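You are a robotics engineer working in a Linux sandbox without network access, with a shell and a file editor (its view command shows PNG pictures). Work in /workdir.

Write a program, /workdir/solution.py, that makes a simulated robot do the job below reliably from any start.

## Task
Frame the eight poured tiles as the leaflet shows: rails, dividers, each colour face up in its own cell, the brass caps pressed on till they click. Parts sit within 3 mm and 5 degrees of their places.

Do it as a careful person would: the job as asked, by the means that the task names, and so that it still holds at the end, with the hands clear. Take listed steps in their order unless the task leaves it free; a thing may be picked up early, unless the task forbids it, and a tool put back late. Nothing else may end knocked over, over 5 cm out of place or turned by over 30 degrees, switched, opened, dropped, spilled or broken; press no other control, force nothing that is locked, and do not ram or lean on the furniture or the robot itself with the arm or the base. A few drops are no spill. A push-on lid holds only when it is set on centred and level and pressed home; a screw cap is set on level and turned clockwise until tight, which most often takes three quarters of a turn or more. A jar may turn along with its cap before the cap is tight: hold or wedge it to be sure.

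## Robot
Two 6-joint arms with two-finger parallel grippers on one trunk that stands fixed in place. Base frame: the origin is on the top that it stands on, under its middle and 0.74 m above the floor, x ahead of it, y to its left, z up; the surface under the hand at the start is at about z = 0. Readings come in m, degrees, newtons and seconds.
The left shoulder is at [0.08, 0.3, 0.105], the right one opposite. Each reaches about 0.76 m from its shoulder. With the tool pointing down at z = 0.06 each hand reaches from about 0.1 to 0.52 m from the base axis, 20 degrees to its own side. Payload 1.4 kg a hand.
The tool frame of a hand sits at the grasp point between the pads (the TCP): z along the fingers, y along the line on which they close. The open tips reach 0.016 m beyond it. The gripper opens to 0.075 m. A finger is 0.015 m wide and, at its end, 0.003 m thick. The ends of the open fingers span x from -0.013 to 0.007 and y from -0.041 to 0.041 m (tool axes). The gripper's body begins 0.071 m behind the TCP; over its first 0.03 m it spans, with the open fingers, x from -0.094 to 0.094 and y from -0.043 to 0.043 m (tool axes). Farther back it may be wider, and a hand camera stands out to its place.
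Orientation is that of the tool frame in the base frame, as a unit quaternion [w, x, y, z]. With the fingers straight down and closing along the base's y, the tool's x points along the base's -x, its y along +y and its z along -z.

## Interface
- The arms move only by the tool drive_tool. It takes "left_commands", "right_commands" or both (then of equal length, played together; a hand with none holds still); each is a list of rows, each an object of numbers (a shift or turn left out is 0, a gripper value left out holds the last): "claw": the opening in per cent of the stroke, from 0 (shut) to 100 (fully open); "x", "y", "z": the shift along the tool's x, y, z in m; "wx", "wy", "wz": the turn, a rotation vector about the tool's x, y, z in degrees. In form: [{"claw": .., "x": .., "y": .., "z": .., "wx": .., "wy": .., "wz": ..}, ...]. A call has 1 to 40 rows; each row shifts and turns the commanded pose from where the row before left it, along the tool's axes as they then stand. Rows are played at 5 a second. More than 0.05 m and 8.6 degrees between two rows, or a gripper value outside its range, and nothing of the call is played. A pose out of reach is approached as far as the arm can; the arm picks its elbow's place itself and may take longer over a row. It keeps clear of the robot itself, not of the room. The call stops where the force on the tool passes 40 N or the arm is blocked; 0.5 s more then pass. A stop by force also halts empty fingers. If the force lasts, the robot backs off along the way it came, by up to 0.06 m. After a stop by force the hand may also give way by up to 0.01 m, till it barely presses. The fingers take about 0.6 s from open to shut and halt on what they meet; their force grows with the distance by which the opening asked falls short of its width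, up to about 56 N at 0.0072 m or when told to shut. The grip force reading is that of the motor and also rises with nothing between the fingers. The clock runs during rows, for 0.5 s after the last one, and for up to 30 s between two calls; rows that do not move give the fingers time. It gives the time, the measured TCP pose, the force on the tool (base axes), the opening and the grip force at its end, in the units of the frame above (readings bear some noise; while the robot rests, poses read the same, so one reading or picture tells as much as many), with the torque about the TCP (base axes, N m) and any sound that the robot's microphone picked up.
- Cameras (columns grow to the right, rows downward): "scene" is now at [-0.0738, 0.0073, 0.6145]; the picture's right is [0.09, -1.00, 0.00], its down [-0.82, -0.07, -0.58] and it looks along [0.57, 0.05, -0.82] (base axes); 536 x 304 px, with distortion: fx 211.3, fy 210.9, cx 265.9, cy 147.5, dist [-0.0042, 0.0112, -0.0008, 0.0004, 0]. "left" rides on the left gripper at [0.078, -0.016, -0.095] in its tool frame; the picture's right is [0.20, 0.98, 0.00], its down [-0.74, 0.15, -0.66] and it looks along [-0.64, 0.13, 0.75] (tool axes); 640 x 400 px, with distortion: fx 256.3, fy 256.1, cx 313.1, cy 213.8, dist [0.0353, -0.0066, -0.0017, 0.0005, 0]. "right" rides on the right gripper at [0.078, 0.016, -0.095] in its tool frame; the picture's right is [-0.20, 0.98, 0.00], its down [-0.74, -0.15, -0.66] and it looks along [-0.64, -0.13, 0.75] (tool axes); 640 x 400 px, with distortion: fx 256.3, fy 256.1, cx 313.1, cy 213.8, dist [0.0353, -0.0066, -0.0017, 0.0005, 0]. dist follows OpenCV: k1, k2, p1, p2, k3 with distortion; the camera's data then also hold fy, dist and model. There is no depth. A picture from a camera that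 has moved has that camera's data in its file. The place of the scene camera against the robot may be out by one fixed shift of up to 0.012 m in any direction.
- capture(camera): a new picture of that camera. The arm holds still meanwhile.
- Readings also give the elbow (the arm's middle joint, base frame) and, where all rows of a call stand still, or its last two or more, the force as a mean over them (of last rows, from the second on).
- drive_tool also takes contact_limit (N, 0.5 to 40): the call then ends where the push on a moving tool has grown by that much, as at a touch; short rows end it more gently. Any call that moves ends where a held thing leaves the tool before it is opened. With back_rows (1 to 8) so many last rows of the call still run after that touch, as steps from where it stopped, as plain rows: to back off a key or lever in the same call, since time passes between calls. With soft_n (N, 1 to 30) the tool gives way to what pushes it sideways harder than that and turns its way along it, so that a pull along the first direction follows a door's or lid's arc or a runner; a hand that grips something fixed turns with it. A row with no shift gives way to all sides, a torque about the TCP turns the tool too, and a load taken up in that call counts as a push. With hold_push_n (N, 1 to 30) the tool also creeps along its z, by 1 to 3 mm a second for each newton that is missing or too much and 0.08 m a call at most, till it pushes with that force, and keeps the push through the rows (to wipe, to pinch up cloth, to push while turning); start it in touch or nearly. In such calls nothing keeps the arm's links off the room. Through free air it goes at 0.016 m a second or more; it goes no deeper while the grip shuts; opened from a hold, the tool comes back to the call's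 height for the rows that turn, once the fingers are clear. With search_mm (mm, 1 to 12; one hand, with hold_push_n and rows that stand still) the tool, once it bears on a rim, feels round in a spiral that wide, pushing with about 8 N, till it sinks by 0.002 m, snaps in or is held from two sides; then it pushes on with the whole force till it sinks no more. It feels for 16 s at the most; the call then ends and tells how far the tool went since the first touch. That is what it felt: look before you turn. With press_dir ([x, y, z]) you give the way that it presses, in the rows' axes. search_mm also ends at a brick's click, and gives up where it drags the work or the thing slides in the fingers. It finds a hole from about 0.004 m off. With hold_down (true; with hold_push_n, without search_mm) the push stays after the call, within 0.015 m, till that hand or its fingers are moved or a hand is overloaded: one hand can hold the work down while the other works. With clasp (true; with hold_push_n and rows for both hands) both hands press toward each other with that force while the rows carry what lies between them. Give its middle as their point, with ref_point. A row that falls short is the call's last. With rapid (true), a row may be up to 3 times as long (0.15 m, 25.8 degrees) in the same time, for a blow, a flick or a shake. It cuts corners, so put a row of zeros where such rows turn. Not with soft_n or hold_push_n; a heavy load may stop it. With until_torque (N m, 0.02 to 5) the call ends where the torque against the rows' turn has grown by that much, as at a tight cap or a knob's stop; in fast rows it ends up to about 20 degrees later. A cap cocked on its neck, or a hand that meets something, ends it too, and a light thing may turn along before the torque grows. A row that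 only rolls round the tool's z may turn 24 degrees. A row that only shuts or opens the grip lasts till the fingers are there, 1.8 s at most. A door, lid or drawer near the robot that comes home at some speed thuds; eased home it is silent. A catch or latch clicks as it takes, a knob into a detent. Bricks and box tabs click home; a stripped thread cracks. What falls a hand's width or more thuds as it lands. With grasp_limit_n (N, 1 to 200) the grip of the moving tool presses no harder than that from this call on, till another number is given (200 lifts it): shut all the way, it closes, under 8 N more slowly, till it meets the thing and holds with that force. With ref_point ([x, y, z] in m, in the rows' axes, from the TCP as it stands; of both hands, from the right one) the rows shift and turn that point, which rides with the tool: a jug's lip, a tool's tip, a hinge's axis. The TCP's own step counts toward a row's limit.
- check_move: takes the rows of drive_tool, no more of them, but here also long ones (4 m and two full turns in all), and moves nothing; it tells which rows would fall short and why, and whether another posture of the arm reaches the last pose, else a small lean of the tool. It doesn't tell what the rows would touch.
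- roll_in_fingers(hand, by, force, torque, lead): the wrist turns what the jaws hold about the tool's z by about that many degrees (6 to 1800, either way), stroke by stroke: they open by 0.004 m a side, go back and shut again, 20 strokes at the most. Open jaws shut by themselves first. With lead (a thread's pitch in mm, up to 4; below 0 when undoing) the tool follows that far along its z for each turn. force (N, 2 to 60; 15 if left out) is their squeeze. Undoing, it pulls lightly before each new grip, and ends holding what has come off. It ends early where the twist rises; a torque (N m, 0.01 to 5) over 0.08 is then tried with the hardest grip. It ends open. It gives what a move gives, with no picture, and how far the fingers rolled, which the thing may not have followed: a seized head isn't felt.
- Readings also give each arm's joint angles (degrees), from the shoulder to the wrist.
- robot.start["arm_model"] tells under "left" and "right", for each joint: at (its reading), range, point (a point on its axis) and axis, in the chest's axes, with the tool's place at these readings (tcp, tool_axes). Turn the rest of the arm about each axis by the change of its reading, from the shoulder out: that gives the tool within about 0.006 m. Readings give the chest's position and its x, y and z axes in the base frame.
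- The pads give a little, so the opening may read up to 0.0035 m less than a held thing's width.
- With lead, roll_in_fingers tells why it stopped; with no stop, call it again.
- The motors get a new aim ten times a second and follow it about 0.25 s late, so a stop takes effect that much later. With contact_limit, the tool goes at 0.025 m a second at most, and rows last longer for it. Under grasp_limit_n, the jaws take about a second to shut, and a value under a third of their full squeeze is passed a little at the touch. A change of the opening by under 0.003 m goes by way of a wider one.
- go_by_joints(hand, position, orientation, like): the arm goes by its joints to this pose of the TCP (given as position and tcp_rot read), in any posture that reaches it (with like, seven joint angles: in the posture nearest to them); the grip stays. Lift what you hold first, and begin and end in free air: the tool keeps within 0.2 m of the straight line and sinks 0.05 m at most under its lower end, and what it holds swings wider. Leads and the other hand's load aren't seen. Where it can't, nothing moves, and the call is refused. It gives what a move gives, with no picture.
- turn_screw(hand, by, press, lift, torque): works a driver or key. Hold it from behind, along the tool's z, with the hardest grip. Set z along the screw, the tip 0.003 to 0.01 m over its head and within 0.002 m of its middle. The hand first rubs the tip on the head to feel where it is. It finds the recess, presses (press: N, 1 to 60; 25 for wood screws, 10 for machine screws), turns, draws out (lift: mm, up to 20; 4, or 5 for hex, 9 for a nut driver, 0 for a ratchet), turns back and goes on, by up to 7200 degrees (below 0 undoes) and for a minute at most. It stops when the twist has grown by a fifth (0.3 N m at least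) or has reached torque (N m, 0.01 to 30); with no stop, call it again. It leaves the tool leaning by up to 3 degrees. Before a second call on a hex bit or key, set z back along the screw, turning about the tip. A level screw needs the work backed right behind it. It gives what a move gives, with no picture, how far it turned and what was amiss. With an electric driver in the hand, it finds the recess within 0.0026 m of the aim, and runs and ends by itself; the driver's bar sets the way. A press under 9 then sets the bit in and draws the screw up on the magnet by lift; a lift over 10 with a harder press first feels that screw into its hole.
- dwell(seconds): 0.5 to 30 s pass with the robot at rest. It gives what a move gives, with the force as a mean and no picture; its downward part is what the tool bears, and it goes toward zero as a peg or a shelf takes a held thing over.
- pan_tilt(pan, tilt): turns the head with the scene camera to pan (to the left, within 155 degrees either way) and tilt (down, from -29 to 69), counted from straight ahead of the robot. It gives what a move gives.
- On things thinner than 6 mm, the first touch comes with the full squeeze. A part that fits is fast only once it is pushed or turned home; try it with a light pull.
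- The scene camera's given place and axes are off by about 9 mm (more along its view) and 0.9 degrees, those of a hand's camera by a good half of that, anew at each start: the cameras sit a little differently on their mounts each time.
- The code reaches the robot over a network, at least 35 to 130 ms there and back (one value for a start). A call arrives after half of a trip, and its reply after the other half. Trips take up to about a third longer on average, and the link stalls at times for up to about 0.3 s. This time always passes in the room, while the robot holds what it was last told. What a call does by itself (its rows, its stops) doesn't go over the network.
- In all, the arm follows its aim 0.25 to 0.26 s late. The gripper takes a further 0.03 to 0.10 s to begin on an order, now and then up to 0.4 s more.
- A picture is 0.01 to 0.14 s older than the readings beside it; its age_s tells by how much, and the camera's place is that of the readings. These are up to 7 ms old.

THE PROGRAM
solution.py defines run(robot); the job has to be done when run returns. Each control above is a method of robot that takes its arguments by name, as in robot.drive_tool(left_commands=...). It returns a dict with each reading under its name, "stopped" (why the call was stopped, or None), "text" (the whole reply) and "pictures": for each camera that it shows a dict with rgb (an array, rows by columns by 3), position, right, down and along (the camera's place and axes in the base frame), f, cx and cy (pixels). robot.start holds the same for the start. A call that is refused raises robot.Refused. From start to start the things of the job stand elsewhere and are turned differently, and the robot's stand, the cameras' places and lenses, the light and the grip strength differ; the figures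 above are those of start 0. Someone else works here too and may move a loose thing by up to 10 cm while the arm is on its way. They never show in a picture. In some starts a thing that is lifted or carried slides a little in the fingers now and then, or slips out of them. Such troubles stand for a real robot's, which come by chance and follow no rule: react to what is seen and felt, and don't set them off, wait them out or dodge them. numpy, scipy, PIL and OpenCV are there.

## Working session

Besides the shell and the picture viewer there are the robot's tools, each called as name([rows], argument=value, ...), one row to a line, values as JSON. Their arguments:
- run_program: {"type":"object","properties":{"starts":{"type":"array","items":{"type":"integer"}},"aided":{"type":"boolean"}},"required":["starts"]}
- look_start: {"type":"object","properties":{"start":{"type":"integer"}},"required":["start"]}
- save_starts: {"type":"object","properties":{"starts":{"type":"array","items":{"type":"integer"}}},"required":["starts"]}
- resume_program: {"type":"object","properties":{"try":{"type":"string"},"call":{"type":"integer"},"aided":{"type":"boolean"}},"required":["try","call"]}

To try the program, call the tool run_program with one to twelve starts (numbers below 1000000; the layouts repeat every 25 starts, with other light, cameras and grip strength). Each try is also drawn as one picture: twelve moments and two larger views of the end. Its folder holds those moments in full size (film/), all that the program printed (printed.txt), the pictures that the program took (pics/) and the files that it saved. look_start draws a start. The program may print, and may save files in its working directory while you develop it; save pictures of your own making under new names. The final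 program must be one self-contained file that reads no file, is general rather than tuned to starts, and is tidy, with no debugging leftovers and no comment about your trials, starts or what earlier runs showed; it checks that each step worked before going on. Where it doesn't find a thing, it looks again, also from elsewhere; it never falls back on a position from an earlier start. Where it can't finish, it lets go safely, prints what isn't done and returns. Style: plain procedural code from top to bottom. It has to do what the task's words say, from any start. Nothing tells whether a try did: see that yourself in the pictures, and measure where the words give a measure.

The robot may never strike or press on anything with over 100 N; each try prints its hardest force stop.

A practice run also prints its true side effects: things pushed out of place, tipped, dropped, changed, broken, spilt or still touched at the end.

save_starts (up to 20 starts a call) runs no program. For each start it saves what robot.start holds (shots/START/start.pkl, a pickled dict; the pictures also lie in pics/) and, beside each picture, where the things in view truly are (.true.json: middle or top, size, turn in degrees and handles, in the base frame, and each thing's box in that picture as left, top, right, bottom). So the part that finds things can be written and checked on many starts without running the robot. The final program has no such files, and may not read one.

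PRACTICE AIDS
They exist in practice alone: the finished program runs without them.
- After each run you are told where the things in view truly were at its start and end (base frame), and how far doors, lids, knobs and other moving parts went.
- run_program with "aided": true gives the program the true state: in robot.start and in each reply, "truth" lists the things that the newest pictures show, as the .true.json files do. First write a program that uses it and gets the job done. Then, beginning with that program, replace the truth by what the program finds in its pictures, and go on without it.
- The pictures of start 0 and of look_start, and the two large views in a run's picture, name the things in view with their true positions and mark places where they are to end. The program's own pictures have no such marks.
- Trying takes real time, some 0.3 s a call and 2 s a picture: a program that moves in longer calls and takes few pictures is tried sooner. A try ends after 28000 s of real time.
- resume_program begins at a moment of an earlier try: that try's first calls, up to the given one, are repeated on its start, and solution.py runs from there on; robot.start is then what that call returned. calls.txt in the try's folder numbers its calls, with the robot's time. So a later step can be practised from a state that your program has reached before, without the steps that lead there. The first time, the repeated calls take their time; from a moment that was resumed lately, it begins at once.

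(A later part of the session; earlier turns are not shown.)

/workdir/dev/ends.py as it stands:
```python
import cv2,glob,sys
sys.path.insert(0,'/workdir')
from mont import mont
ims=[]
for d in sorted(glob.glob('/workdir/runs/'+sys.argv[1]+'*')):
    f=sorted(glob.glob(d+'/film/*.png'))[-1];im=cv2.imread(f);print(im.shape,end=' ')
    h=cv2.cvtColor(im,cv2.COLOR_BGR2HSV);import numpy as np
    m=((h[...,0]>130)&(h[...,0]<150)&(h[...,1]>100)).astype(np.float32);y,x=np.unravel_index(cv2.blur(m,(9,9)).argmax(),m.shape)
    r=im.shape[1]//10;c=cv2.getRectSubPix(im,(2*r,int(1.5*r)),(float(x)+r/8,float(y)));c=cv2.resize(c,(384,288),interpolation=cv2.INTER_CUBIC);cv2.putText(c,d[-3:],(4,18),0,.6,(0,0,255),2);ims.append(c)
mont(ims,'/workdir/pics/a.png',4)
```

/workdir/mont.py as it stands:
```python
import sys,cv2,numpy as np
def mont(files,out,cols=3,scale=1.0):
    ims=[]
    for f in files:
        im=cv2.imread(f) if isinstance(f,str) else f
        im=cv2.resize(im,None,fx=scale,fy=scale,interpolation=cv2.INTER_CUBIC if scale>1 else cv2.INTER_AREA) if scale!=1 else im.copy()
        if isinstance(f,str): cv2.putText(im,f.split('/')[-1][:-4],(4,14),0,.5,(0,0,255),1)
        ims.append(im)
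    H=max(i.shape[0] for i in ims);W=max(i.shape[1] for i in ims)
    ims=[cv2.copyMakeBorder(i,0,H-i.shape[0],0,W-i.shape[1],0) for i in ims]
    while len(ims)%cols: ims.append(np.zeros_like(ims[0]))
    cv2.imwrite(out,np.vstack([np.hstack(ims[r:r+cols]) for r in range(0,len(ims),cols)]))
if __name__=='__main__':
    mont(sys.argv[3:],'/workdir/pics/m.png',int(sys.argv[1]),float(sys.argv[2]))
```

```bash
cd /workdir; cat src/p8_skills.py; cat src/p9_run.py
```

```text
# ---------------------------------------------------------------- picking

def corners_of(kind):
    return HALF[kind] * [(x, y, -1) for x in (-1, 1) for y in (-1, 1)]


def is_seen(thing):
    return thing["samples"] >= 4 and thing["agreement"] > 0.4 and thing["ends"] > 0.3


def is_gripped(hand, kind):
    narrowest = HALF["cap"][2] if kind == "cap" + STANCES[1] else HALF[kind][1]
    return 2 * narrowest - 3.5 * MM < opening_of(hand) < 2 * HALF[kind][1] + 2.5 * MM


def slant_of(thing, frame):
    """How far the tool at this pose is turned from lying square on a bar."""
    return np.arcsin(min(abs(frame[:3, 1] @ thing["pose"][:3, 0]), 0.8)) if is_bar(thing["kind"]) else 0.0


def working_opening(thing, frame):
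    """How far the fingers may open around a thing with the tool at this pose."""
    narrow = least_opening(thing["kind"], slant_of(thing, frame))
    balls = hand_balls(narrow)
    near = (distance_to(obstacles(thing)[2:], apply(frame, balls[:, :3])) - balls[:, 3]).min()
    return narrow + 2 * np.clip((near - FINGER_GAP) / 2, 0, 3 * MM)


def lower(hand, goal, pace, force):
    """Lowers the tool to a pose, or till it touches. Friction may pass for a touch, so it goes on while it sinks."""
    for attempt in range(4):
        height = tool_pose(hand)[2, 3]
        glide(hand, goal, pace, contact_limit=force + attempt)
        if tool_pose(hand)[2, 3] < goal[2, 3] + 1.5 * MM or attempt and tool_pose(hand)[2, 3] > height - MM:
            return


def go_over(thing, plan):
    goal = thing["pose"] @ plan["grasp"]
    set_claw(plan["hand"], least_opening(thing["kind"], slant_of(thing, goal)) + 0.017)
    travel(plan["hand"], above(plan["hand"], goal, 0.05))
    loosen(thing["slot"], spread((1, 1, 0), (0, 0, 1)))
    take_stock(look(plan["hand"]))


def approach(thing, place, away=None):
    """Goes over a thing with a plan that still fits after a close look, and gives that plan; None if there is none."""
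    hands = HANDS
    for _ in range(4):
        plan, before = choose_plan(thing, place, hands, away), thing["pose"]
        if np.isinf(plan["cost"]) and hands != HANDS:
            plan = choose_plan(thing, place, HANDS, away)
        if np.isinf(plan["cost"]):
            hands = HANDS
            peer_at(before[:3, 3])
        else:
            hands = (plan["hand"],)
            go_over(thing, plan)
            if not is_seen(thing):
                thing["state"] = "lost"
            elif thing["state"] == "loose" and is_near(before, thing["pose"], 4, 4):
                return plan
        if thing["state"] == "lost":
            raise Failed(f"the {thing['kind']} is not where it was")
    return None


def pinched(kind, frame, opening):
    """A thing's pose in the tool's frame once the fingers have shut. They square it up, unless they halt too far apart."""
    across = max((frame @ twins(kind))[:, :3, 1], key=lambda axis: abs(axis[1]))
    squared = opening < 2 * HALF[kind][1] and (upright(kind) != "cap" or kind == "cap")
    axis = np.cross(across * np.sign(across[1]), Y) * squared
    pivot = apply(frame, apply(inverse(frame), TIPS) * X * is_bar(kind))[0]
    spin = turn(axis / np.sinc(np.arcsin(np.linalg.norm(axis)) / np.pi))
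    return pose(pivot * (1, 0, 1), spin) @ shifted(frame, -pivot)


def grip(thing, plan):
    """Goes down from over a thing and shuts the fingers on it."""
    hand, kind = plan["hand"], thing["kind"]
    lift = HALF[kind][2] - apply(plan["grasp"], FINGER_BALLS[:2, :3])[:, 2].min() + 6 * MM
    set_claw(hand, working_opening(thing, thing["pose"] @ plan["grasp"]))
    follow(hand, [above(hand, thing["pose"] @ pose(Z * lift) @ plan["grasp"], 0)], 0.5)
    look(hand)
    if not is_seen(thing):
        thing["state"] = "lost"
        raise Failed(f"the {kind} is not under the fingers")
    goal, thing["touched"] = thing["pose"] @ plan["grasp"], True
    glide(hand, true_chain(world[hand], above(hand, thing["pose"] @ pose(Z * (lift - 3 * MM)) @ plan["grasp"], 0))[0])
    lower(hand, goal, 0.1, 12)
    if not is_near(tool_pose(hand), goal, (4, 4, 3), 3):
        raise Failed(f"the fingers did not get down around the {kind}")
    frame, slant = inverse(tool_pose(hand)) @ thing["pose"], slant_of(thing, goal)
    set_claw(hand, 0)
    if not is_gripped(hand, kind):
        thing["state"] = "lost"
        raise Failed(f"the fingers missed the {kind}")
    thing.update(state=hand, pose=pinched(kind, frame, opening_of(hand)), as_gripped=frame, gripped_at=goal,
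                 lean=abs(frame[1, 2]) / DEG, usual=0.95, asides=0, finds=[])
    forget(thing["slot"], spread(0.05, 0.05))
    loosen_grip(thing, spread((0.6 + 4 * slant, 0.3, 0.5), 0.55 + 0.15 * thing["lean"]))


def check_load(hand):
    """Looks how the held thing sits in the fingers, since it may have slid. The fingers hide most of a cap."""
    thing = held_by(hand)
    if not is_gripped(hand, thing["kind"]):
        raise Failed(f"the {thing['kind']} slipped out")
    is_cap = upright(thing["kind"]) == "cap"
    along, down = (0.2, 0.2) if is_cap else (0.6, 0.2) if is_bar(thing["kind"]) else (0.6, 0.6)
    loosen_grip(thing, spread((along, 0.05, down), (0.05, 0.6, 0.05)))
    view = look(hand)
    if not is_cap:
        if thing["agreement"] < max(thing["usual"] - 0.12, 0.55) or not is_seen(thing):
            askew = 0.45 + 0.4 * thing["lean"]
            refit(view, thing, grip_doubt(thing, spread((4, 0.3, 3), (askew, 7, askew))))
        thing["usual"] = thing["agreement"]
        if thing["agreement"] < 0.35:
            raise Failed(f"the {thing['kind']} is not seen in the fingers")


def lift_up(thing, height, pace):
    """Lifts the held thing. A short divider that it rubs against may be dragged out of its notch, so that is noted."""
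    corners = apply(pose_of(thing), corners_of(thing["kind"]))
    for other in standing():
        if other["kind"] == "short divider" and other["state"] == "set":
            low = corners[:, 2] < other["pose"][2, 3] + HALF["short divider"][2] - MM
            other["dragged"] |= (low & (distance_to([other], corners) < 5 * MM)).any()
    rise(thing["state"], height, pace)


# ---------------------------------------------------------------- setting down

def let_go(hand):
    thing = held_by(hand)
    thing.update(pose=pose_of(thing), state="loose")
    set_claw(hand, working_opening(thing, tool_pose(hand)))
    rise(hand, 0.04)


def draw_back(hand):
    """Draws the open fingers out lengthwise; nearly level if they lean so far that a thing may lie on the lower one."""
    tool = tool_pose(hand)
    glide(hand, shifted(tool, -0.02 * tool[:3, 2] * (1, 1, 0.2 if abs(tool[2, 1]) > 0.6 else 1)), 0.1)


def put_down(hand, spot_pose, path):
    """Takes the tool along a path that ends with the held thing on a free spot. A tumbled thing is then sought anew."""
    thing = held_by(hand)
    thing["moves"] += 1
    travel(hand, above(hand, path[0], 0.025))
    look(hand)
    for number, frame in enumerate(path[:-1]):
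        glide(hand, frame, contact_limit=25)
        if number == 0:
            set_claw(hand, 0, 10)
    lower(hand, shifted(path[-1], -7 * MM * Z), 0.1, 7)
    if thing["kind"] in PARTS:
        let_go(hand)
        lay(thing, flat_pose(*thing["pose"][:2, 3], spot_pose[2, 3], yaw_of(thing["pose"])), 3, 3)
    else:
        thing.update(pose=spot_pose, state="lost")
        set_claw(hand, max(opening_of(hand), 2 * HALF[thing["kind"]][1] - MM) + 4.5 * MM)
        draw_back(hand)
        rise(hand, 0.04)


def set_aside(hand):
    """Lays the held thing on the nearest free spot, or else back where it was. It is looked at anew afterwards."""
    thing = held_by(hand)
    goals = (free_spots(thing)[:, None] @ twins(thing["kind"])).reshape(-1, 4, 4) @ inverse(thing["pose"])
    costs = strain(hand, goals, least_opening(thing["kind"]), 0.012, obstacles(thing))
    costs += 10 * np.linalg.norm(goals[:, :3, 3] - tool_pose(hand)[:3, 3], axis=1)
    thing["asides"] += 1
    goal = goals[costs.argmin()] if np.isfinite(costs).any() and thing["asides"] % 2 else thing["gripped_at"]
    put_down(hand, resting_pose(thing["kind"], goal @ thing["pose"]), goal[None])
    thing["state"] = "lost"


def on_board(place):
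    """The pose of a place on the board. Once rails and caps hide the board's edges, they tell better where it is."""
    board = world["board"]["pose"]
    ring = [thing for thing in world["things"] if thing["kind"].endswith(("rail", "cap")) and thing["state"] == "set"]
    if len(ring) < 8:
        return board @ place
    seen, meant = [np.array([thing[key][:2, 3] for thing in ring]) @ (1, 1j) for key in ("pose", "place")]
    return flat_pose(seen.mean().real, seen.mean().imag, board[2, 3], np.angle(seen @ meant.conj())) @ place


def target_of(thing, place):
    """Where a thing belongs. The parts that it has to fit between count as they really sit."""
    goal = on_board(place)
    shifts, weights = np.zeros(3), np.full(3, 1e-6)
    for other in standing(thing)[2:]:
        touching = distance_to([other], apply(goal, np.vstack([spine(thing["kind"]), HALF[thing["kind"]] * (X, -X, Y, -Y)])))
        if other["state"] == "set" and other["kind"] not in TILES + ("cap",) and touching.min() < 4 * MM:
            own = inverse(on_board(other["place"]))
            error = apply(other["pose"] @ own, goal[None, :3, 3])[0] - goal[:3, 3]
            binds = np.abs(other["pose"][:3, 1]) + 4 * (thing["kind"] == "short divider" and other["kind"] == "long divider")
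            shifts, weights = shifts + error * binds, weights + binds
    if thing["kind"].endswith("rail") or thing["kind"] == "cap":
        return goal
    return shifted(goal, shifts / weights * (1, 1, 0))


def miss_of(thing, frame):
    """How far the lower corners of a thing are from those of a pose."""
    return apply(pose_of(thing), corners_of(thing["kind"])) - apply(frame, corners_of(thing["kind"]))


def tool_for(thing, place, shift):
    """The tool's pose at which the held thing is this far from its place."""
    return shifted(target_of(thing, place), shift) @ inverse(thing["pose"])


def sink(thing, place, goal, force):
    """Lowers the tool toward a pose, and gives the heights of the held thing's corners over its seat."""
    lower(thing["state"], goal, 0.06, force)
    jolt_board()
    loosen_grip(thing, spread((0.3, 0, 0.3), (0, 1.5, 0)))
    check_load(thing["state"])
    return miss_of(thing, target_of(thing, place))[:, 2]


def over_seat(thing, place, depth):
    """The pose straight below the tool at which the held thing would be this far under its seat."""
    return shifted(tool_pose(thing["state"]), -Z * (miss_of(thing, target_of(thing, place))[:, 2].mean() + depth))


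def wiggle(thing, place, size):
    """Rubs the held thing round its place in growing circles, bearing down lightly, so that it finds the way in."""
    hand, shares = thing["state"], np.linspace(0, 1, 37)
    middle = tool_for(thing, place, Z * miss_of(thing, target_of(thing, place))[:, 2].mean())
    circles = size * (0.45 + 0.55 * shares) * np.exp(2j * np.pi * (3 * shares + world["random"].random()))
    depths = 1 + 0.8 * shares if thing["kind"].endswith("rail") else 1.5 + 2 * shares
    shifts = np.c_[circles.real, circles.imag, -depths * MM]
    trace(hand, shifted(middle, np.vstack([shifts, shifts[-1] * Z])), 0.05, contact_limit=20)


def away_from_middle(place):
    return world["board"]["pose"][:3, :3] @ np.sign(place[:3, 3] * (1, 1, 0))


def ease(thing, place):
    """Frees a short rail that has caught on a long one: unloaded, it is drawn outward and toward its lower end."""
    middle = tool_for(thing, place, Z * miss_of(thing, target_of(thing, place))[:, 2].mean())
    along = pose_of(thing)[:3, 0]
    way = 6 * MM * (away_from_middle(place) - np.clip(40 * along[2], -0.7, 0.7) * along * (1, 1, 0))
    trace(thing["state"], shifted(middle, np.array([2 * MM * Z, way + 2 * MM * Z, way - 5 * MM * Z])), 0.05, contact_limit=20)


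def press(thing, place):
    """Presses a cap down, harder each time. Tells whether it has clicked or is seen to be home."""
    clicks = world["clicks"]
    for force in (14, 20, 28):
        glide(thing["state"], over_seat(thing, place, 0.02), 0.05, contact_limit=force)
        if world["clicks"] > clicks:
            return True
    return (np.abs(pose_of(thing) - target_of(thing, place))[:3, 3] < np.array([2.5, 2.5, 0.8]) * MM).all()


def hover(thing, place, shift):
    """Brings the held thing this far from its place. The joints' friction may leave it short, so it tries again."""
    hand = thing["state"]
    for _ in range(3):
        glide(hand, tool_for(thing, place, shift))
        if is_near(tool_pose(hand), tool_for(thing, place, shift), (1.2, 1.2, 2.5), 1):
            break
    check_load(hand)


def is_in(kind, heights, attempt):
    """Whether the heights of a held thing's corners over its seat tell that it has gone in."""
    slack = 1.5 * MM if kind.startswith("short") else 3.5 * MM
    return max(heights.mean(), heights.max() - slack) < (4.5 if kind == "cap" else 2.5 + 0.15 * attempt) * MM


def off_line(place):
    """How far the long divider is from the board's middle line where a short one is to cross it."""
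    crossing = on_board(place)[None, :3, 3]
    return abs(apply(inverse(world["long divider"]["pose"]), crossing)[0, 1])


def is_cocked(thing):
    """Whether the fingers have halted too far apart for the pads to lie flat on the held thing."""
    return opening_of(thing["state"]) > 2 * HALF[thing["kind"]][1]


def has_turned(thing, angle):
    return not is_near(thing["pose"], thing["as_gripped"], 50, angle)


def check_turn(thing, place):
    """Fails if the held thing is cocked, or has turned so far in the fingers that the hand has no room to set it."""
    if is_cocked(thing) or has_turned(thing, 10) and np.isinf(strain(
            thing["state"], tool_for(thing, place, 2 * MM * Z)[None], least_opening(thing["kind"]), 0, obstacles(thing))):
        raise Failed(f"the {thing['kind']} has turned in the fingers")


def insert(thing, place):
    """Lowers the held thing into its place. Where it catches, it is rubbed about, or lifted and aimed anew."""
    hand, kind, clicks = thing["state"], thing["kind"], world["clicks"]
    entry, bias = (ENTRY[kind] + 3) * MM, np.zeros(3)
    check_turn(thing, place)
    travel(hand, above(hand, tool_for(thing, place, bias), entry + 0.011))
    check_load(hand)
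    for attempt in range(8):
        check_turn(thing, place)
        hover(thing, place, bias + Z * entry)
        heights, last = sink(thing, place, tool_for(thing, place, bias - 3 * MM * Z), 6 + attempt), np.inf
        bias -= 0.5 * np.clip(miss_of(thing, target_of(thing, place)).mean(0), -3 * MM, 3 * MM) * (1, 1, 0)
        # Rubbing shoves the loose dividers about, so a tile is aimed anew a few times first.
        while not is_in(kind, heights, attempt) and heights.mean() < last - 1.5 * MM and (attempt > 3 or kind not in TILES):
            last = heights.mean()
            if kind == "short rail" and heights.max() < 9 * MM and attempt % 2 == 0:
                ease(thing, place)
            else:
                wiggle(thing, place, (3 + 2 * kind.endswith("rail") + 0.2 * attempt) * MM)
            heights = sink(thing, place, over_seat(thing, place, 3 * MM), 6 + attempt)
        if world["clicks"] > clicks and kind == "cap":
            return
        if is_in(kind, heights, attempt) and (kind != "cap" or press(thing, place)):
            return
        lift_up(thing, max(entry - heights.min(), 2 * MM), 0.15)
        if kind == "short divider" and off_line(place) > 1.4 * MM:
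            raise Failed("the long divider has shifted")
    world[hand]["awkward"].append(tool_pose(hand))
    raise Failed(f"the {kind} does not go in")


def off_centre(thing, place):
    """How far a tile is from the middle of its play, or the long divider's notches are from the middle line."""
    frame = inverse(on_board(place)) @ pose_of(thing)
    if thing["kind"] in TILES:
        return max(np.linalg.norm(frame[:2, 3]), 0.036 * abs(frame[1, 0]))
    return np.abs(apply(frame, np.outer((-0.064, 0.064), X))[:, 1]).max()


def centre(thing, place):
    """Nudges the held thing to the middle of its play. Askew in the fingers it would pry at the dividers, so that ends it."""
    for attempt in range(20):
        if is_cocked(thing) or has_turned(thing, 6):
            return
        if off_centre(thing, place) < ((1.2 if thing["kind"] in TILES else 0.4) + 0.02 * attempt) * MM:
            return
        glide(thing["state"], shifted(on_board(place), Z * MM) @ inverse(thing["pose"]))
        jolt_board()
        check_load(thing["state"])


def adjust(thing):
    """Takes hold of a part in the frame and centres it without lifting it out."""
    place = thing["place"]
    plan = make_plan(thing, place)
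    if np.isfinite(plan["cost"]):
        go_over(thing, plan)
        grip(thing, plan)
        try:
            check_load(plan["hand"])
            centre(thing, place)
        finally:
            let_go(plan["hand"])
            sits_well(plan["hand"], thing, place)


def set_in(thing, plan):
    """Sets the held thing in its place. A rail is pushed outward on its pegs, to leave room for the dividers."""
    hand, place, kind = plan["hand"], plan["place"], thing["kind"]
    insert(thing, place)
    if kind.endswith("rail"):
        glide(hand, shifted(tool_pose(hand), 3.5 * MM * away_from_middle(place)))
        jolt_board()
    if kind == "long divider":
        centre(thing, place)
    let_go(hand)
    if not sits_well(hand, thing, place):
        raise Failed(f"the {kind} does not sit right")


def seat_play(kind):
    return spread((0.7, 0.7, 0.2), (0.2, 0.1, 0.03 / HALF[kind][0]))


def sits_well(hand, thing, place):
    """Looks whether a thing lies in its place, and notes it as set if so. A bar is looked at from the side."""
    tie(thing, on_board(place), world["board"], seat_play(thing["kind"]))
    thing["place"] = place
    set_claw(hand, STROKE)
    if HALF[thing["kind"]][0] > 0.05:
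        joints = view_over(hand, thing["pose"][:3, 3], 0.11, np.outer((1, -1), thing["pose"][:3, 1]))
        if joints is not None:
            travel(hand, joints)
    view = take_stock(look(hand))
    if thing["kind"] != "cap":
        if not is_seen(thing) or thing["worse half"] < 0.6:
            refit(view, thing, np.diag(spread(3, (3, 0.3 / HALF[thing["kind"]][0], 2)) ** 2), 4 * MM)
        misses = np.abs(miss_of(thing, on_board(place)))
        if not is_seen(thing) or misses[:, 2].max() > 2.5 * MM or misses.mean(0).max() > 2.8 * MM:
            thing["state"] = "loose"
    return thing["state"] == "set"


def pat_down(divider):
    """Feels with shut fingers whether a short divider is down in its notch, rubbing it lengthwise if not. Tells if it is."""
    middle = target_of(divider, divider["place"])
    hand, goal = plan_pat(divider, middle)
    set_claw(hand, 0)
    travel(hand, above(hand, goal, 0.025))
    look(hand)
    glide(hand, shifted(goal, 0.012 * Z))
    look(hand)
    for attempt in range(6):
        if attempt:
            strokes = np.outer((0, 1, -1, 1, -1, 0), middle[:3, 0]) * (5 + 2 * attempt) * MM
            trace(hand, shifted(goal, strokes + Z * (tool_pose(hand)[2, 3] - goal[2, 3] - MM)), 0.08, contact_limit=20)
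        lower(hand, shifted(goal, -MM * Z), 0.06, 5 + attempt)
        jolt_board()
        look(hand)
        is_down = tool_pose(hand)[2, 3] < goal[2, 3] + 2.3 * MM
        if is_down:
            break
    rise(hand, 0.04)
    if attempt:
        tie(divider, middle, world["board"], seat_play(divider["kind"]))
    return is_down


# ---------------------------------------------------------------- the job

def loose(kind):
    return [thing for thing in standing() if upright(thing["kind"]) == kind and thing["state"] == "loose"]


def carry(thing, plan):
    """Takes a thing from under the hand to its place or to a spot on the way."""
    grip(thing, plan)
    lift_up(thing, 0.035, 0.4)
    check_load(plan["hand"])
    if "place" in plan:
        set_in(thing, plan)
    else:
        put_down(plan["hand"], plan["spot"], plan["path"])


def make_room(thing, other):
    """Moves away the loose part that is in the way of taking a thing."""
    plan = other and approach(other, dict(open_places())[upright(other["kind"])], thing)
    if not plan:
        thing["state"] = "lost"
        raise Failed(f"there is no way to take the {thing['kind']}")
    carry(other, plan)


def urgency(thing, place):
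    """Of the parts of a kind, one that lies on the nest comes first, then the one that is easiest to set."""
    cost = min(make_plan(thing, place)["cost"], 20) if thing["kind"] in PARTS else 0
    return 30 * (distance_to([world["nest"]], apply(thing["pose"], spine(thing["kind"])) * (1, 1, 0)).min() < 0) - cost


def bring(kind, place):
    """Fills one place with a part of this kind."""
    if kind == "short divider" and off_line(place) > MM:
        adjust(world["long divider"])
    for _ in range(8):
        for thing in world["things"]:
            if thing["state"] == "lost" or thing["state"] == "missing" and upright(thing["kind"]) == kind:
                search(thing)
        if not loose(kind):
            raise Failed(f"a {kind} can't be found")
        thing = max(loose(kind), key=lambda thing: urgency(thing, place))
        plan = approach(thing, place)
        if plan:
            carry(thing, plan)
        else:
            make_room(thing, blocker_of(thing, place))
        if thing["state"] == "set":
            return
    raise Failed(f"the {kind} did not get near its place")


def recover():
    """Gets both hands free and clear after a step has failed."""
    for hand in HANDS:
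        thing = held_by(hand)
        if thing and not is_gripped(hand, thing["kind"]):
            thing.update(pose=pose_of(thing), state="lost")
            set_claw(hand, 2 * HALF[thing["kind"]][1] + 0.01)
        if tool_pose(hand)[2, 3] < 0.06:
            rise(hand, 0.03)
        if held_by(hand):
            set_aside(hand)


def open_places():
    filled = [thing for thing in standing()[2:] if thing["state"] == "set"]
    return [(kind, place) for places in STEPS for kind, place in places if not any(
        thing["kind"] == kind and np.allclose(thing["place"][:3, 3], place[:3, 3]) for thing in filled)]


def check_dividers():
    """Feels the dividers that may have been dragged up. One that stays up is freed of its tiles, to be set anew."""
    for divider in standing():
        if divider["dragged"] and divider["state"] == "set" and not pat_down(divider):
            print("A short divider has left its notch")
            for tile in standing():
                if tile["kind"] in TILES and distance_to([divider], tile["pose"][:3, 3]) < 0.04:
                    tile["state"] = "loose"
                    make_room(divider, tile)
            divider["state"] = "lost"
        divider["dragged"] = False


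def look_over(slack):
    """Looks the full frame over from close by. Tells whether all tiles are centred, or else centres the worst one."""
    for point in apply(world["board"]["pose"], np.outer((0.065, -0.065), Y)):
        for thing in standing():
            if thing["kind"] in LOOSE_PARTS and distance_to([thing], point) < 0.065:
                loosen(thing["slot"], 3 * LOOSE_PLAY)
        glance(sorted(HANDS, key=is_parked), point, 0.12)
    tiles = [thing for thing in standing() if thing["kind"] in TILES]
    misses = [off_centre(tile, tile["place"]) for tile in tiles]
    if max(misses) > slack:
        adjust(tiles[np.argmax(misses)])
    return max(misses) <= slack


def work():
    """Fills the places in order, then looks the frame over. A step that fails is tried again, a few times."""
    failures, rounds = 0, 0
    for _ in range(80):
        try:
            if failures:
                recover()
            check_dividers()
            if open_places():
                bring(*open_places()[0])
            elif look_over(min(2 + 0.1 * rounds, 2.8) * MM):
                return
            else:
                rounds += 1
            failures = 0
        except (Failed, ValueError, world["robot"].Refused) as trouble:
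            failures += 1
            if failures > 8:
                raise
            print(f"Trying again: {trouble}")
    raise Failed("the parts do not stay in their places")


def run(robot):
    set_up(robot)
    try:
        survey()
        work()
    except (Failed, ValueError, robot.Refused) as trouble:
        print(f"Stopped: {trouble}. Not in place: {', '.join(kind for kind, _ in open_places())}")
    try:
        recover()
        park(HANDS)
    except (Failed, ValueError, robot.Refused) as trouble:
        print(f"The hands may not be clear: {trouble}")
```

```bash
cd /workdir; cat dev/loader_prov.py; cat lg.sh; ls runs | tail -5; df -h /workdir | tail -1; python3 dev/ends.py 042
```

```text
exec(open('/workdir/dev/dv.py').read())
import inspect
exec(inspect.getsource(set_in).replace('3.5 * MM * away','(3.5 if kind=="short rail" else -2.5) * MM * away'))
exec(open('/workdir/dev/rec.py').read())
def body():
    survey()
    del STEPS[2:]
    globals()['look_over']=lambda:None
    work();recover();park(HANDS);_print('ALL SET')
def run(robot):
    dev_run(robot,body)
#!/bin/bash
# lg.sh run from to : compact log between call numbers
awk -v a=$2 -v b=$3 '{n=substr($1,2)+0} n>=a&&n<=b' runs/$1*/log.txt | sed -E 's/ +/ /g; s/\[ /[/g; s/ \]/]/g; s/study //; s/drive /d/; s/^\[([0-9]+) [0-9]+s\]/\1/; s/\{.stopped.: .TOUCH.\}/TOUCH/; s/([0-9])\.0?([] ,])/\1\2/g' | cut -c1-${4:-170}
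042_start312
042_start313
042_start314
042_start315
042_start316
/dev/vda        252G  6.3G   75G   8% /
(400, 640, 3) (400, 640, 3) (400, 640, 3) (400, 640, 3) (400, 640, 3) (400, 640, 3) (400, 640, 3) (400, 640, 3) (400, 640, 3) (400, 640, 3) (400, 640, 3) (400, 640, 3) 
```

```bash
cd /workdir; sed -n 1,200p src/p2*.py | head -130; grep -n "def make_plan" -A42 src/p7_plan.py; grep -n "def strain" -A32 src/p7_plan.py; grep -n "def grasps" -A32 src/p7_plan.py
```

```text
# ---------------------------------------------------------------- shapes (in millimetres)

# Colours as they look once the picture is scaled so that the table has its own colour.
TABLE = np.array([205.0, 180.0, 135.0])
COLOURS = {
    "grey": (120, 122, 121), "wood": (240, 220, 155), "peg": (190, 130, 72), "brown": (108, 82, 62),
    "white": (250, 250, 238), "brass": (190, 140, 30), "bore": (85, 55, 10), "black": (45, 42, 38),
    "teal": (47, 170, 174), "gold": (238, 175, 62), "cream": (252, 242, 195), "green": (136, 212, 47),
    "blue": (70, 90, 182), "purple": (108, 58, 145), "pink": (255, 130, 178), "red": (212, 56, 53),
}
SIDE_LIGHT = np.array([0.55, 0.49, 0.42])
TILES = ("teal", "gold", "cream", "green", "blue", "purple", "pink", "red")
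SIZES = {"nest": (182, 310, 11.4), "board": (160, 288, 8), "long rail": (288, 22, 12), "short rail": (160, 22, 12),
         "cap": (16, 16, 13), "long divider": (243, 12, 10), "short divider": (115, 12, 10)}
SIZES.update({colour: (50, 50, 20) for colour in TILES})
HALF = {kind: np.array(size) * MM / 2 for kind, size in SIZES.items()}
PARTS = list(SIZES)[2:]
HALF.update(peg=np.array([4, 4, 10]) * MM, rack=np.array([107, 80, 69]) * MM, leaflet=np.array([80, 210, 133]) * MM)
# A part that has tumbled counts as a kind of its own, with a level frame: its name with one of these endings.
STANCES = ("", " on its side", " upside down")
BOARD_TOP = 13 * MM
RAIL_BEVEL = (0.38, 0.38, 0.67)
HOLE = 4.7
# Pixels by which light and blur may make a whole body look fatter or thinner.
GROWTH = 0.6


def solid(corners, colour, side_light=SIDE_LIGHT):
    """A convex solid with its faces, their colours, and sample points along its edges."""
    corners = np.array(corners, float) * MM
    planes = ConvexHull(corners).equations
    planes = planes[np.unique(np.round(planes, 5) + 0.0, axis=0, return_index=True)[1]]
    lies_on = np.abs(corners @ planes[:, :3].T + planes[:, 3]) < 1e-7
    edges = []
    for i, j in itertools.combinations(range(len(corners)), 2):
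        faces = planes[lies_on[i] & lies_on[j], :3]
        if len(faces) >= 2:
            span = corners[j] - corners[i]
            count = max(1, round(np.linalg.norm(span) / (1.5 * MM)))
            edges += [np.r_[corners[i] + span * (k + 0.5) / count, span / count, faces[0], faces[1]]
                      for k in range(count)]
    colours = np.where(planes[:, 2:3] > 0.5, 1.0, side_light) * COLOURS[colour]
    return {"corners": corners, "planes": planes, "edges": np.array(edges), "colour": colour, "colours": colours}


def block(colour, xs, ys, zs, side_light=SIDE_LIGHT):
    return solid(list(itertools.product(xs, ys, zs)), colour, side_light)


def turned(colour, x, y, rings):
    angles = np.arange(12) * np.pi / 6
    return solid([(x + 1.02 * r * np.cos(a), y + 1.02 * r * np.sin(a), z) for r, z in rings for a in angles], colour)


def bevelled(colour, half, bevel):
    return solid([np.multiply(signs, half - np.multiply(bevel, 1 - axis))
                  for signs in itertools.product((-1, 1), repeat=3) for axis in (X, Y, Z)], colour)


def lap(middle, zs):
    """The thin end of a rail with its hole."""
    part = block("brown", middle + np.sign(middle) * np.array([-11.5, 11]), (-11, 11), zs)
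    rims = turned("brown", middle, 0, [(HOLE, z) for z in zs])["edges"] * ((1,) * 6 + (-1, -1, 1) * 2)
    return part | {"hole": middle * MM, "edges": np.vstack([part["edges"], rims[rims[:, 5] == 0]])}


def finger(side, pad, shift=0.0):
    """The solids of one finger, from its tip up, grown by pad."""
    rings = [[(x, side * (y + shift), z) for x in (7 + pad, back - pad) for y in (inner - pad, outer + pad)]
             for z, back, inner, outer in ((16 + pad, -5.5, 0.4, 3.1), (-10.2, -27.5, 1, 7.6),
                                           (-46.1, -61.9, 3.9, 22.5), (-62.6, -98.5, 5.4, 51))]
    return [solid(bottom + top, "black") for bottom, top in zip(rings, rings[1:])]


def upright(kind):
    return kind.removesuffix(STANCES[1]).removesuffix(STANCES[2])


def is_bar(kind):
    return upright(kind).endswith(("rail", "divider"))


def tipped(kind, angle):
    """The turn by which a part goes from one stance toward the next."""
    return turn((X if is_bar(kind) else Y) * angle * DEG)


def stance_turn(kind):
    """The pose of the upright part in the frame of a stance."""
    return pose(axes=tipped(kind, 90 * STANCES.index(kind.removeprefix(upright(kind)))))


def make_shapes():
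    shapes = {colour: [bevelled(colour, (25, 25, 10), 0.8)] for colour in TILES}
    walls = [((-90.9, -80.7), (-155.1, 155.1)), ((80.7, 90.9), (30, 155.1)), ((80.7, 90.9), (-155.1, -30)),
             ((-80.7, 80.7), (144.7, 155.1)), ((-80.7, 80.7), (-155.1, -144.7))]
    shapes["nest"] = [block("grey", xs, ys, (-5.7, 5.7)) for xs, ys in walls]
    shapes["nest"] += [block("black", (-80.7, 80.7), (-144.7, 144.7), (-5.7, -0.7)),
                       block("grey", (80.7, 90.9), (-30, 30), (-5.7, -0.7))]
    shapes["board"] = [block("wood", (-80, 80), (-144, 144), (-4, 4), 0.45 * SIDE_LIGHT),
                       block("brass", (80, 103), (-12, 12), (-4, -2))]
    shapes["board"] += [turned("peg", x, y, ((3.9, 4), (3.9, 22.5), (3, 24))) for x in (-69, 69) for y in (-133, 133)]
    shapes["long rail"] = [bevelled("brown", (121.7, 11, 6), RAIL_BEVEL), lap(-133, (-6, 0)), lap(133, (-6, 0))]
    shapes["short rail"] = [bevelled("brown", (57.6, 11, 6), RAIL_BEVEL), lap(-69, (0, 6)), lap(69, (0, 6))]
    shapes["long divider"] = [block("white", (-121.5, 121.5), (-6, 6), (-5, 0))]
    shapes["long divider"] += [block("white", (x - 25.5, x + 25.5), (-6, 6), (0, 5)) for x in (-96, -32, 32, 96)]
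    shapes["short divider"] = [block("white", (-57.5, 57.5), (-6, 6), (0, 5))]
    shapes["short divider"] += [block("white", (x - 25.5, x + 25.5), (-6, 6), (-5, 0)) for x in (-32, 32)]
    shapes["cap"] = [turned("brass", 0, 0, ((8, -6.5), (8, 2.5), (6, 5.3), (2.5, 6.5))),
                     turned("bore", 0, 0, ((4.3, -6.55), (4.3, -6.45)))]
    sheet = [(x + 0.577 * z, y, z) for x in (0, 3) for y in (-210, 210) for z in (-127, 133)]
    shapes["leaflet"] = [solid(sheet, "white", 0.85)]
    shapes["rack"] = [block("peg", (-60, 60), (-78, 78), (-69, -61))]
    for y in (-60, -20, 20, 60):
        shapes["rack"] += [block("white", (-105, 105), (y - 2, y + 2), (-61, 69), 0.62),
                           block("peg", (-50, 50), (y - 10, y + 10), (-61, -31))]
    for kind in [part + stance for part in PARTS for stance in STANCES[1:]]:
        shapes[kind] = [solid(apply(stance_turn(kind), part["corners"]) / MM, part["colour"])
                        for part in shapes[upright(kind)]]
        HALF[kind] = np.abs(stance_turn(kind)[:3, :3] @ HALF[upright(kind)])
    return shapes


SHAPES = make_shapes()
FINGER_MASKS = {side: finger(side, 0.8) for side in (-1, 1)}
PALM_MASK = [block("black", (-95, 9), (-90, 90), (-100, -64.5))]


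146:def make_plan(thing, place, hands=HANDS):
147-    """The best way to take a thing straight to its place: hand, grasp, the thing's pose on the board, and cost."""
148-    kind, others = thing["kind"], obstacles(thing)
149-    tools, costs = setting_grasps(kind)
150-    plans = []
151-    for hand in hands:
152-        picks = ways_to_hold(hand, kind, thing["pose"], tools, 0.012, others)
153-        sets = ways_to_hold(hand, kind, world["board"]["pose"] @ place, tools, (ENTRY[kind] + 4) * MM, others)
154-        totals = costs + picks.min(1) + sets.min(1) + 0.3 * is_parked(hand)
155-        best = totals.argmin()
156-        first, last = twins(kind)[picks[best].argmin()], twins(kind)[sets[best].argmin()]
157-        plans.append({"hand": hand, "cost": totals[best], "grasp": first @ tools[best], "place": place @ last @ inverse(first)})
158-    return min(plans, key=cost_of)
159-
160-
161-def plan_pat(thing, frame):
162-    """The best hand, and the pose of its tool, to have the shut fingertips on top of a thing with this pose."""
163-    tools, costs = grasps(thing["kind"], [0], PITCHES, [0], [0])
164-    goals = shifted(frame @ twins(thing["kind"])[:, None] @ tools, 2 * HALF[thing["kind"]] * Z).reshape(-1, 4, 4)
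165-    totals = np.array([np.tile(costs, 2) + strain(hand, shifted(goals, 4 * MM * Z), 0, 0.012, obstacles(thing))
166-                       + is_parked(hand) for hand in HANDS])
167-    if np.isinf(totals.min()):
168-        raise Failed(f"there is no way to feel the {thing['kind']}")
169-    hand, best = np.unravel_index(totals.argmin(), totals.shape)
170-    return HANDS[hand], goals[best]
171-
172-
173-def slanted(thing, tools, slant):
174-    """Grasps turned about the fingertips, and for each of a bar's twins what it costs that the bar swings into line."""
175-    kind, holds = thing["kind"], apply(tools, TIPS)[:, 0] * X
176-    turns = pose(holds) @ pose(axes=turn(Z * slant * np.array([0.5, 1])[:, None, None])) @ pose(-holds)
177-    points = apply(thing["pose"] @ twins(kind)[:, None, None] @ turns, spine(kind))
178-    room = np.minimum(distance_to(obstacles(thing), points), room_at(points) + 0.02) - HALF[kind][1]
179-    spare = HALF[kind][0] - np.abs(holds[:, :1]) - least_opening(kind, slant) * np.sin(abs(slant)) / 2
180-    costs = abs(slant) * (3 + 30 * np.abs(tools[:, 2:3, 1])) + 6 * ramp(room.min((1, 3)).T, 0, -0.012)
181-    return turns[1] @ tools, np.where(spare > 8 * MM, costs, np.inf)
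182-
183-
184-def best_move(thing, hand, tools, paths, costs, spots, onward, slant=0.0):
185-    """The best way to take a thing to one of these spots. Each grasp has the tool's path in the frame of a spot."""
186-    kind, others = thing["kind"], obstacles(thing)
187-    tools, sweeps = slanted(thing, tools, slant) if slant else (tools, 0)
188-    picks = ways_to_hold(hand, kind, thing["pose"], tools, 0.008, others, slant) + sweeps
102:def strain(hand, frames, opening, lift, things):
103-    """What it costs to have the open fingers at these poses; infinite where that can't be."""
104-    costs = np.full(frames.shape[:-2], np.inf)
105-    wrists = apply(frames, np.array([[-0.043, 0, -0.131]]))[..., 0, :] - foot_of(hand)
106-    facing = (frames[..., :2, 0] * wrists[..., :2]).sum(-1) < 0.55 * np.linalg.norm(wrists[..., :2], axis=-1)
107-    likely = facing & (np.linalg.norm(wrists, axis=-1) < 0.65)
108-    if likely.any():
109-        joints, room = solve(world[hand], np.stack([frames[likely], shifted(frames[likely], Z * lift)]))
110-        table, near, around = clearances(hand, joints[0], hand_balls(opening), things)
111-        room, near = room.min(0) / DEG, np.where(table > 0, near, -1)
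112-        costs[likely] = np.where((room > 1.5) & (near > 0.3 * MM) & (around > -4 * MM), 2.5 * ramp(room, 9, 1.5)
113-                                 + 3 * ramp(near, 4 * MM, 0) ** 2 + 4.5 * ramp(around, 0.025, -0.005) ** 2, np.inf)
114-        for awkward in world[hand]["awkward"]:
115-            costs[likely] += 1.5 * is_near(frames[likely], awkward, (25, 25, 100), 12)
116-    return costs
117-
118-
119-def ways_to_hold(hand, kind, frames, tools, lift, things, slant=0.0):
120-    """The cost for each pose of a thing, each grasp and each of the thing's twins."""
121-    frames = frames[..., None, None, :, :] @ twins(kind) @ tools[:, None]
122-    return strain(hand, frames, least_opening(kind, slant), lift, things)
123-
124-
125-def free_spots(thing):
126-    """Poses at which a thing could be put down on the way: on the bare table, or on the empty board."""
127-    kind, area, random = thing["kind"], kit_area(), world["random"]
128-    places = np.c_[random.uniform(area[::2], area[1::2], (5000, 2)), np.full(5000, HALF[kind][2])]
129-    spots = pose(places, turn(Z * random.uniform(0, np.pi, (5000, 1))))
130-    points = apply(spots, spine(kind)[::3])
131-    width = HALF[kind][1] * (1.4 if upright(kind) in TILES else 1) + 0.016 + 0.015 * (kind not in PARTS)
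132-    robot = np.min([np.linalg.norm(points - foot_of(hand), axis=-1) for hand in HANDS] + [
133-        np.linalg.norm(points, axis=-1) + 0.04], 0) - 0.12
134-    spots = spots[np.min([distance_to(obstacles(thing), points), room_at(points) - 0.01, robot], 0).min(-1) > width]
34:def grasps(kind, holds, pitches, rolls, heights, yaws=(0,)):
35-    """Poses of the tool in a thing's frame, and what each costs."""
36-    rank, pitch, roll, height, yaw = (grid.ravel() for grid in np.meshgrid(range(len(holds)), pitches, rolls, heights, yaws))
37-    axes = turn(X * roll[:, None] * DEG) @ turn(Y * pitch[:, None] * DEG) @ np.diag([1.0, -1, -1])
38-    side = HALF[kind][1] + FINGER_GAP + 3 * MM
39-    tips = apply(pose(axes=axes), np.array([(x * MM, y, 16 * MM) for x in (7, -5) for y in (side, -side)]))
40-    # Fingers that lean must meet a round cap with the lower corner of their tips, or they touch only its dome.
41-    middles = tips.mean(1) + axes[:, :, 0] * 4.5 * MM * ramp(pitch[:, None], 10, 40) * (kind == "cap")
42-    places = np.c_[np.array(holds)[rank] * MM - middles[:, 0], -middles[:, 1],
43-                   height * MM - HALF[kind][2] - tips[..., 2].min(1)]
44-    tools = pose(axes=turn(Z * yaw[:, None] * DEG)) @ pose(places, axes)
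45-    low = (apply(tools, BODY_BALLS[:, :3])[..., 2] - BODY_BALLS[:, 3]).min(1) + HALF[kind][2]
46-    shut = np.array([(x * MM, y, 16 * MM) for x in (7, -5) for y in (HALF[kind][1], -HALF[kind][1])])
47-    bite = HALF[kind][2] - apply(tools, shut)[..., 2].reshape(-1, 2, 2).min(1).max(1)
48-    costs = 0.25 * rank + ((pitch - 12) / 25) ** 2 + (roll / 10) ** 2 + 6 * (np.abs(roll) > 20) + ramp(low, 0.015, 0)
49-    good = (low > 0) & (bite > 2 * MM)
50-    return tools[good], costs[good]
51-
52-
53-def setting_grasps(kind):
54-    return grasps(kind, HOLDS[kind], PITCHES, [0], [TIP_HEIGHT[kind]])
55-
56-
57-def moving_grasps(kind):
58-    """Grasps that are only good for moving a thing; they may also lean sideways."""
59-    yaws = range(0, 360, 90 if upright(kind) == "cap" else 180) if kind.endswith(STANCES[1]) else [0]
60-    if is_bar(kind):
61-        holds = HOLDS[upright(kind)] + (0, -30, HALF[kind][0] / MM - 14, 14 - HALF[kind][0] / MM)
62-        return grasps(kind, holds, PITCHES, (0, -10, 10, -18, 18), [2], yaws)
63-    if upright(kind) == "cap":
64-        return grasps(kind, [0], PITCHES, (0, -10, 10, -18, 18, -23, 23), [0.5], yaws)
65-    return grasps(kind, (0, 0.56 * HALF[kind][0] / MM), PITCHES, (0, -10, 10), (2, 13), yaws)
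66-
```

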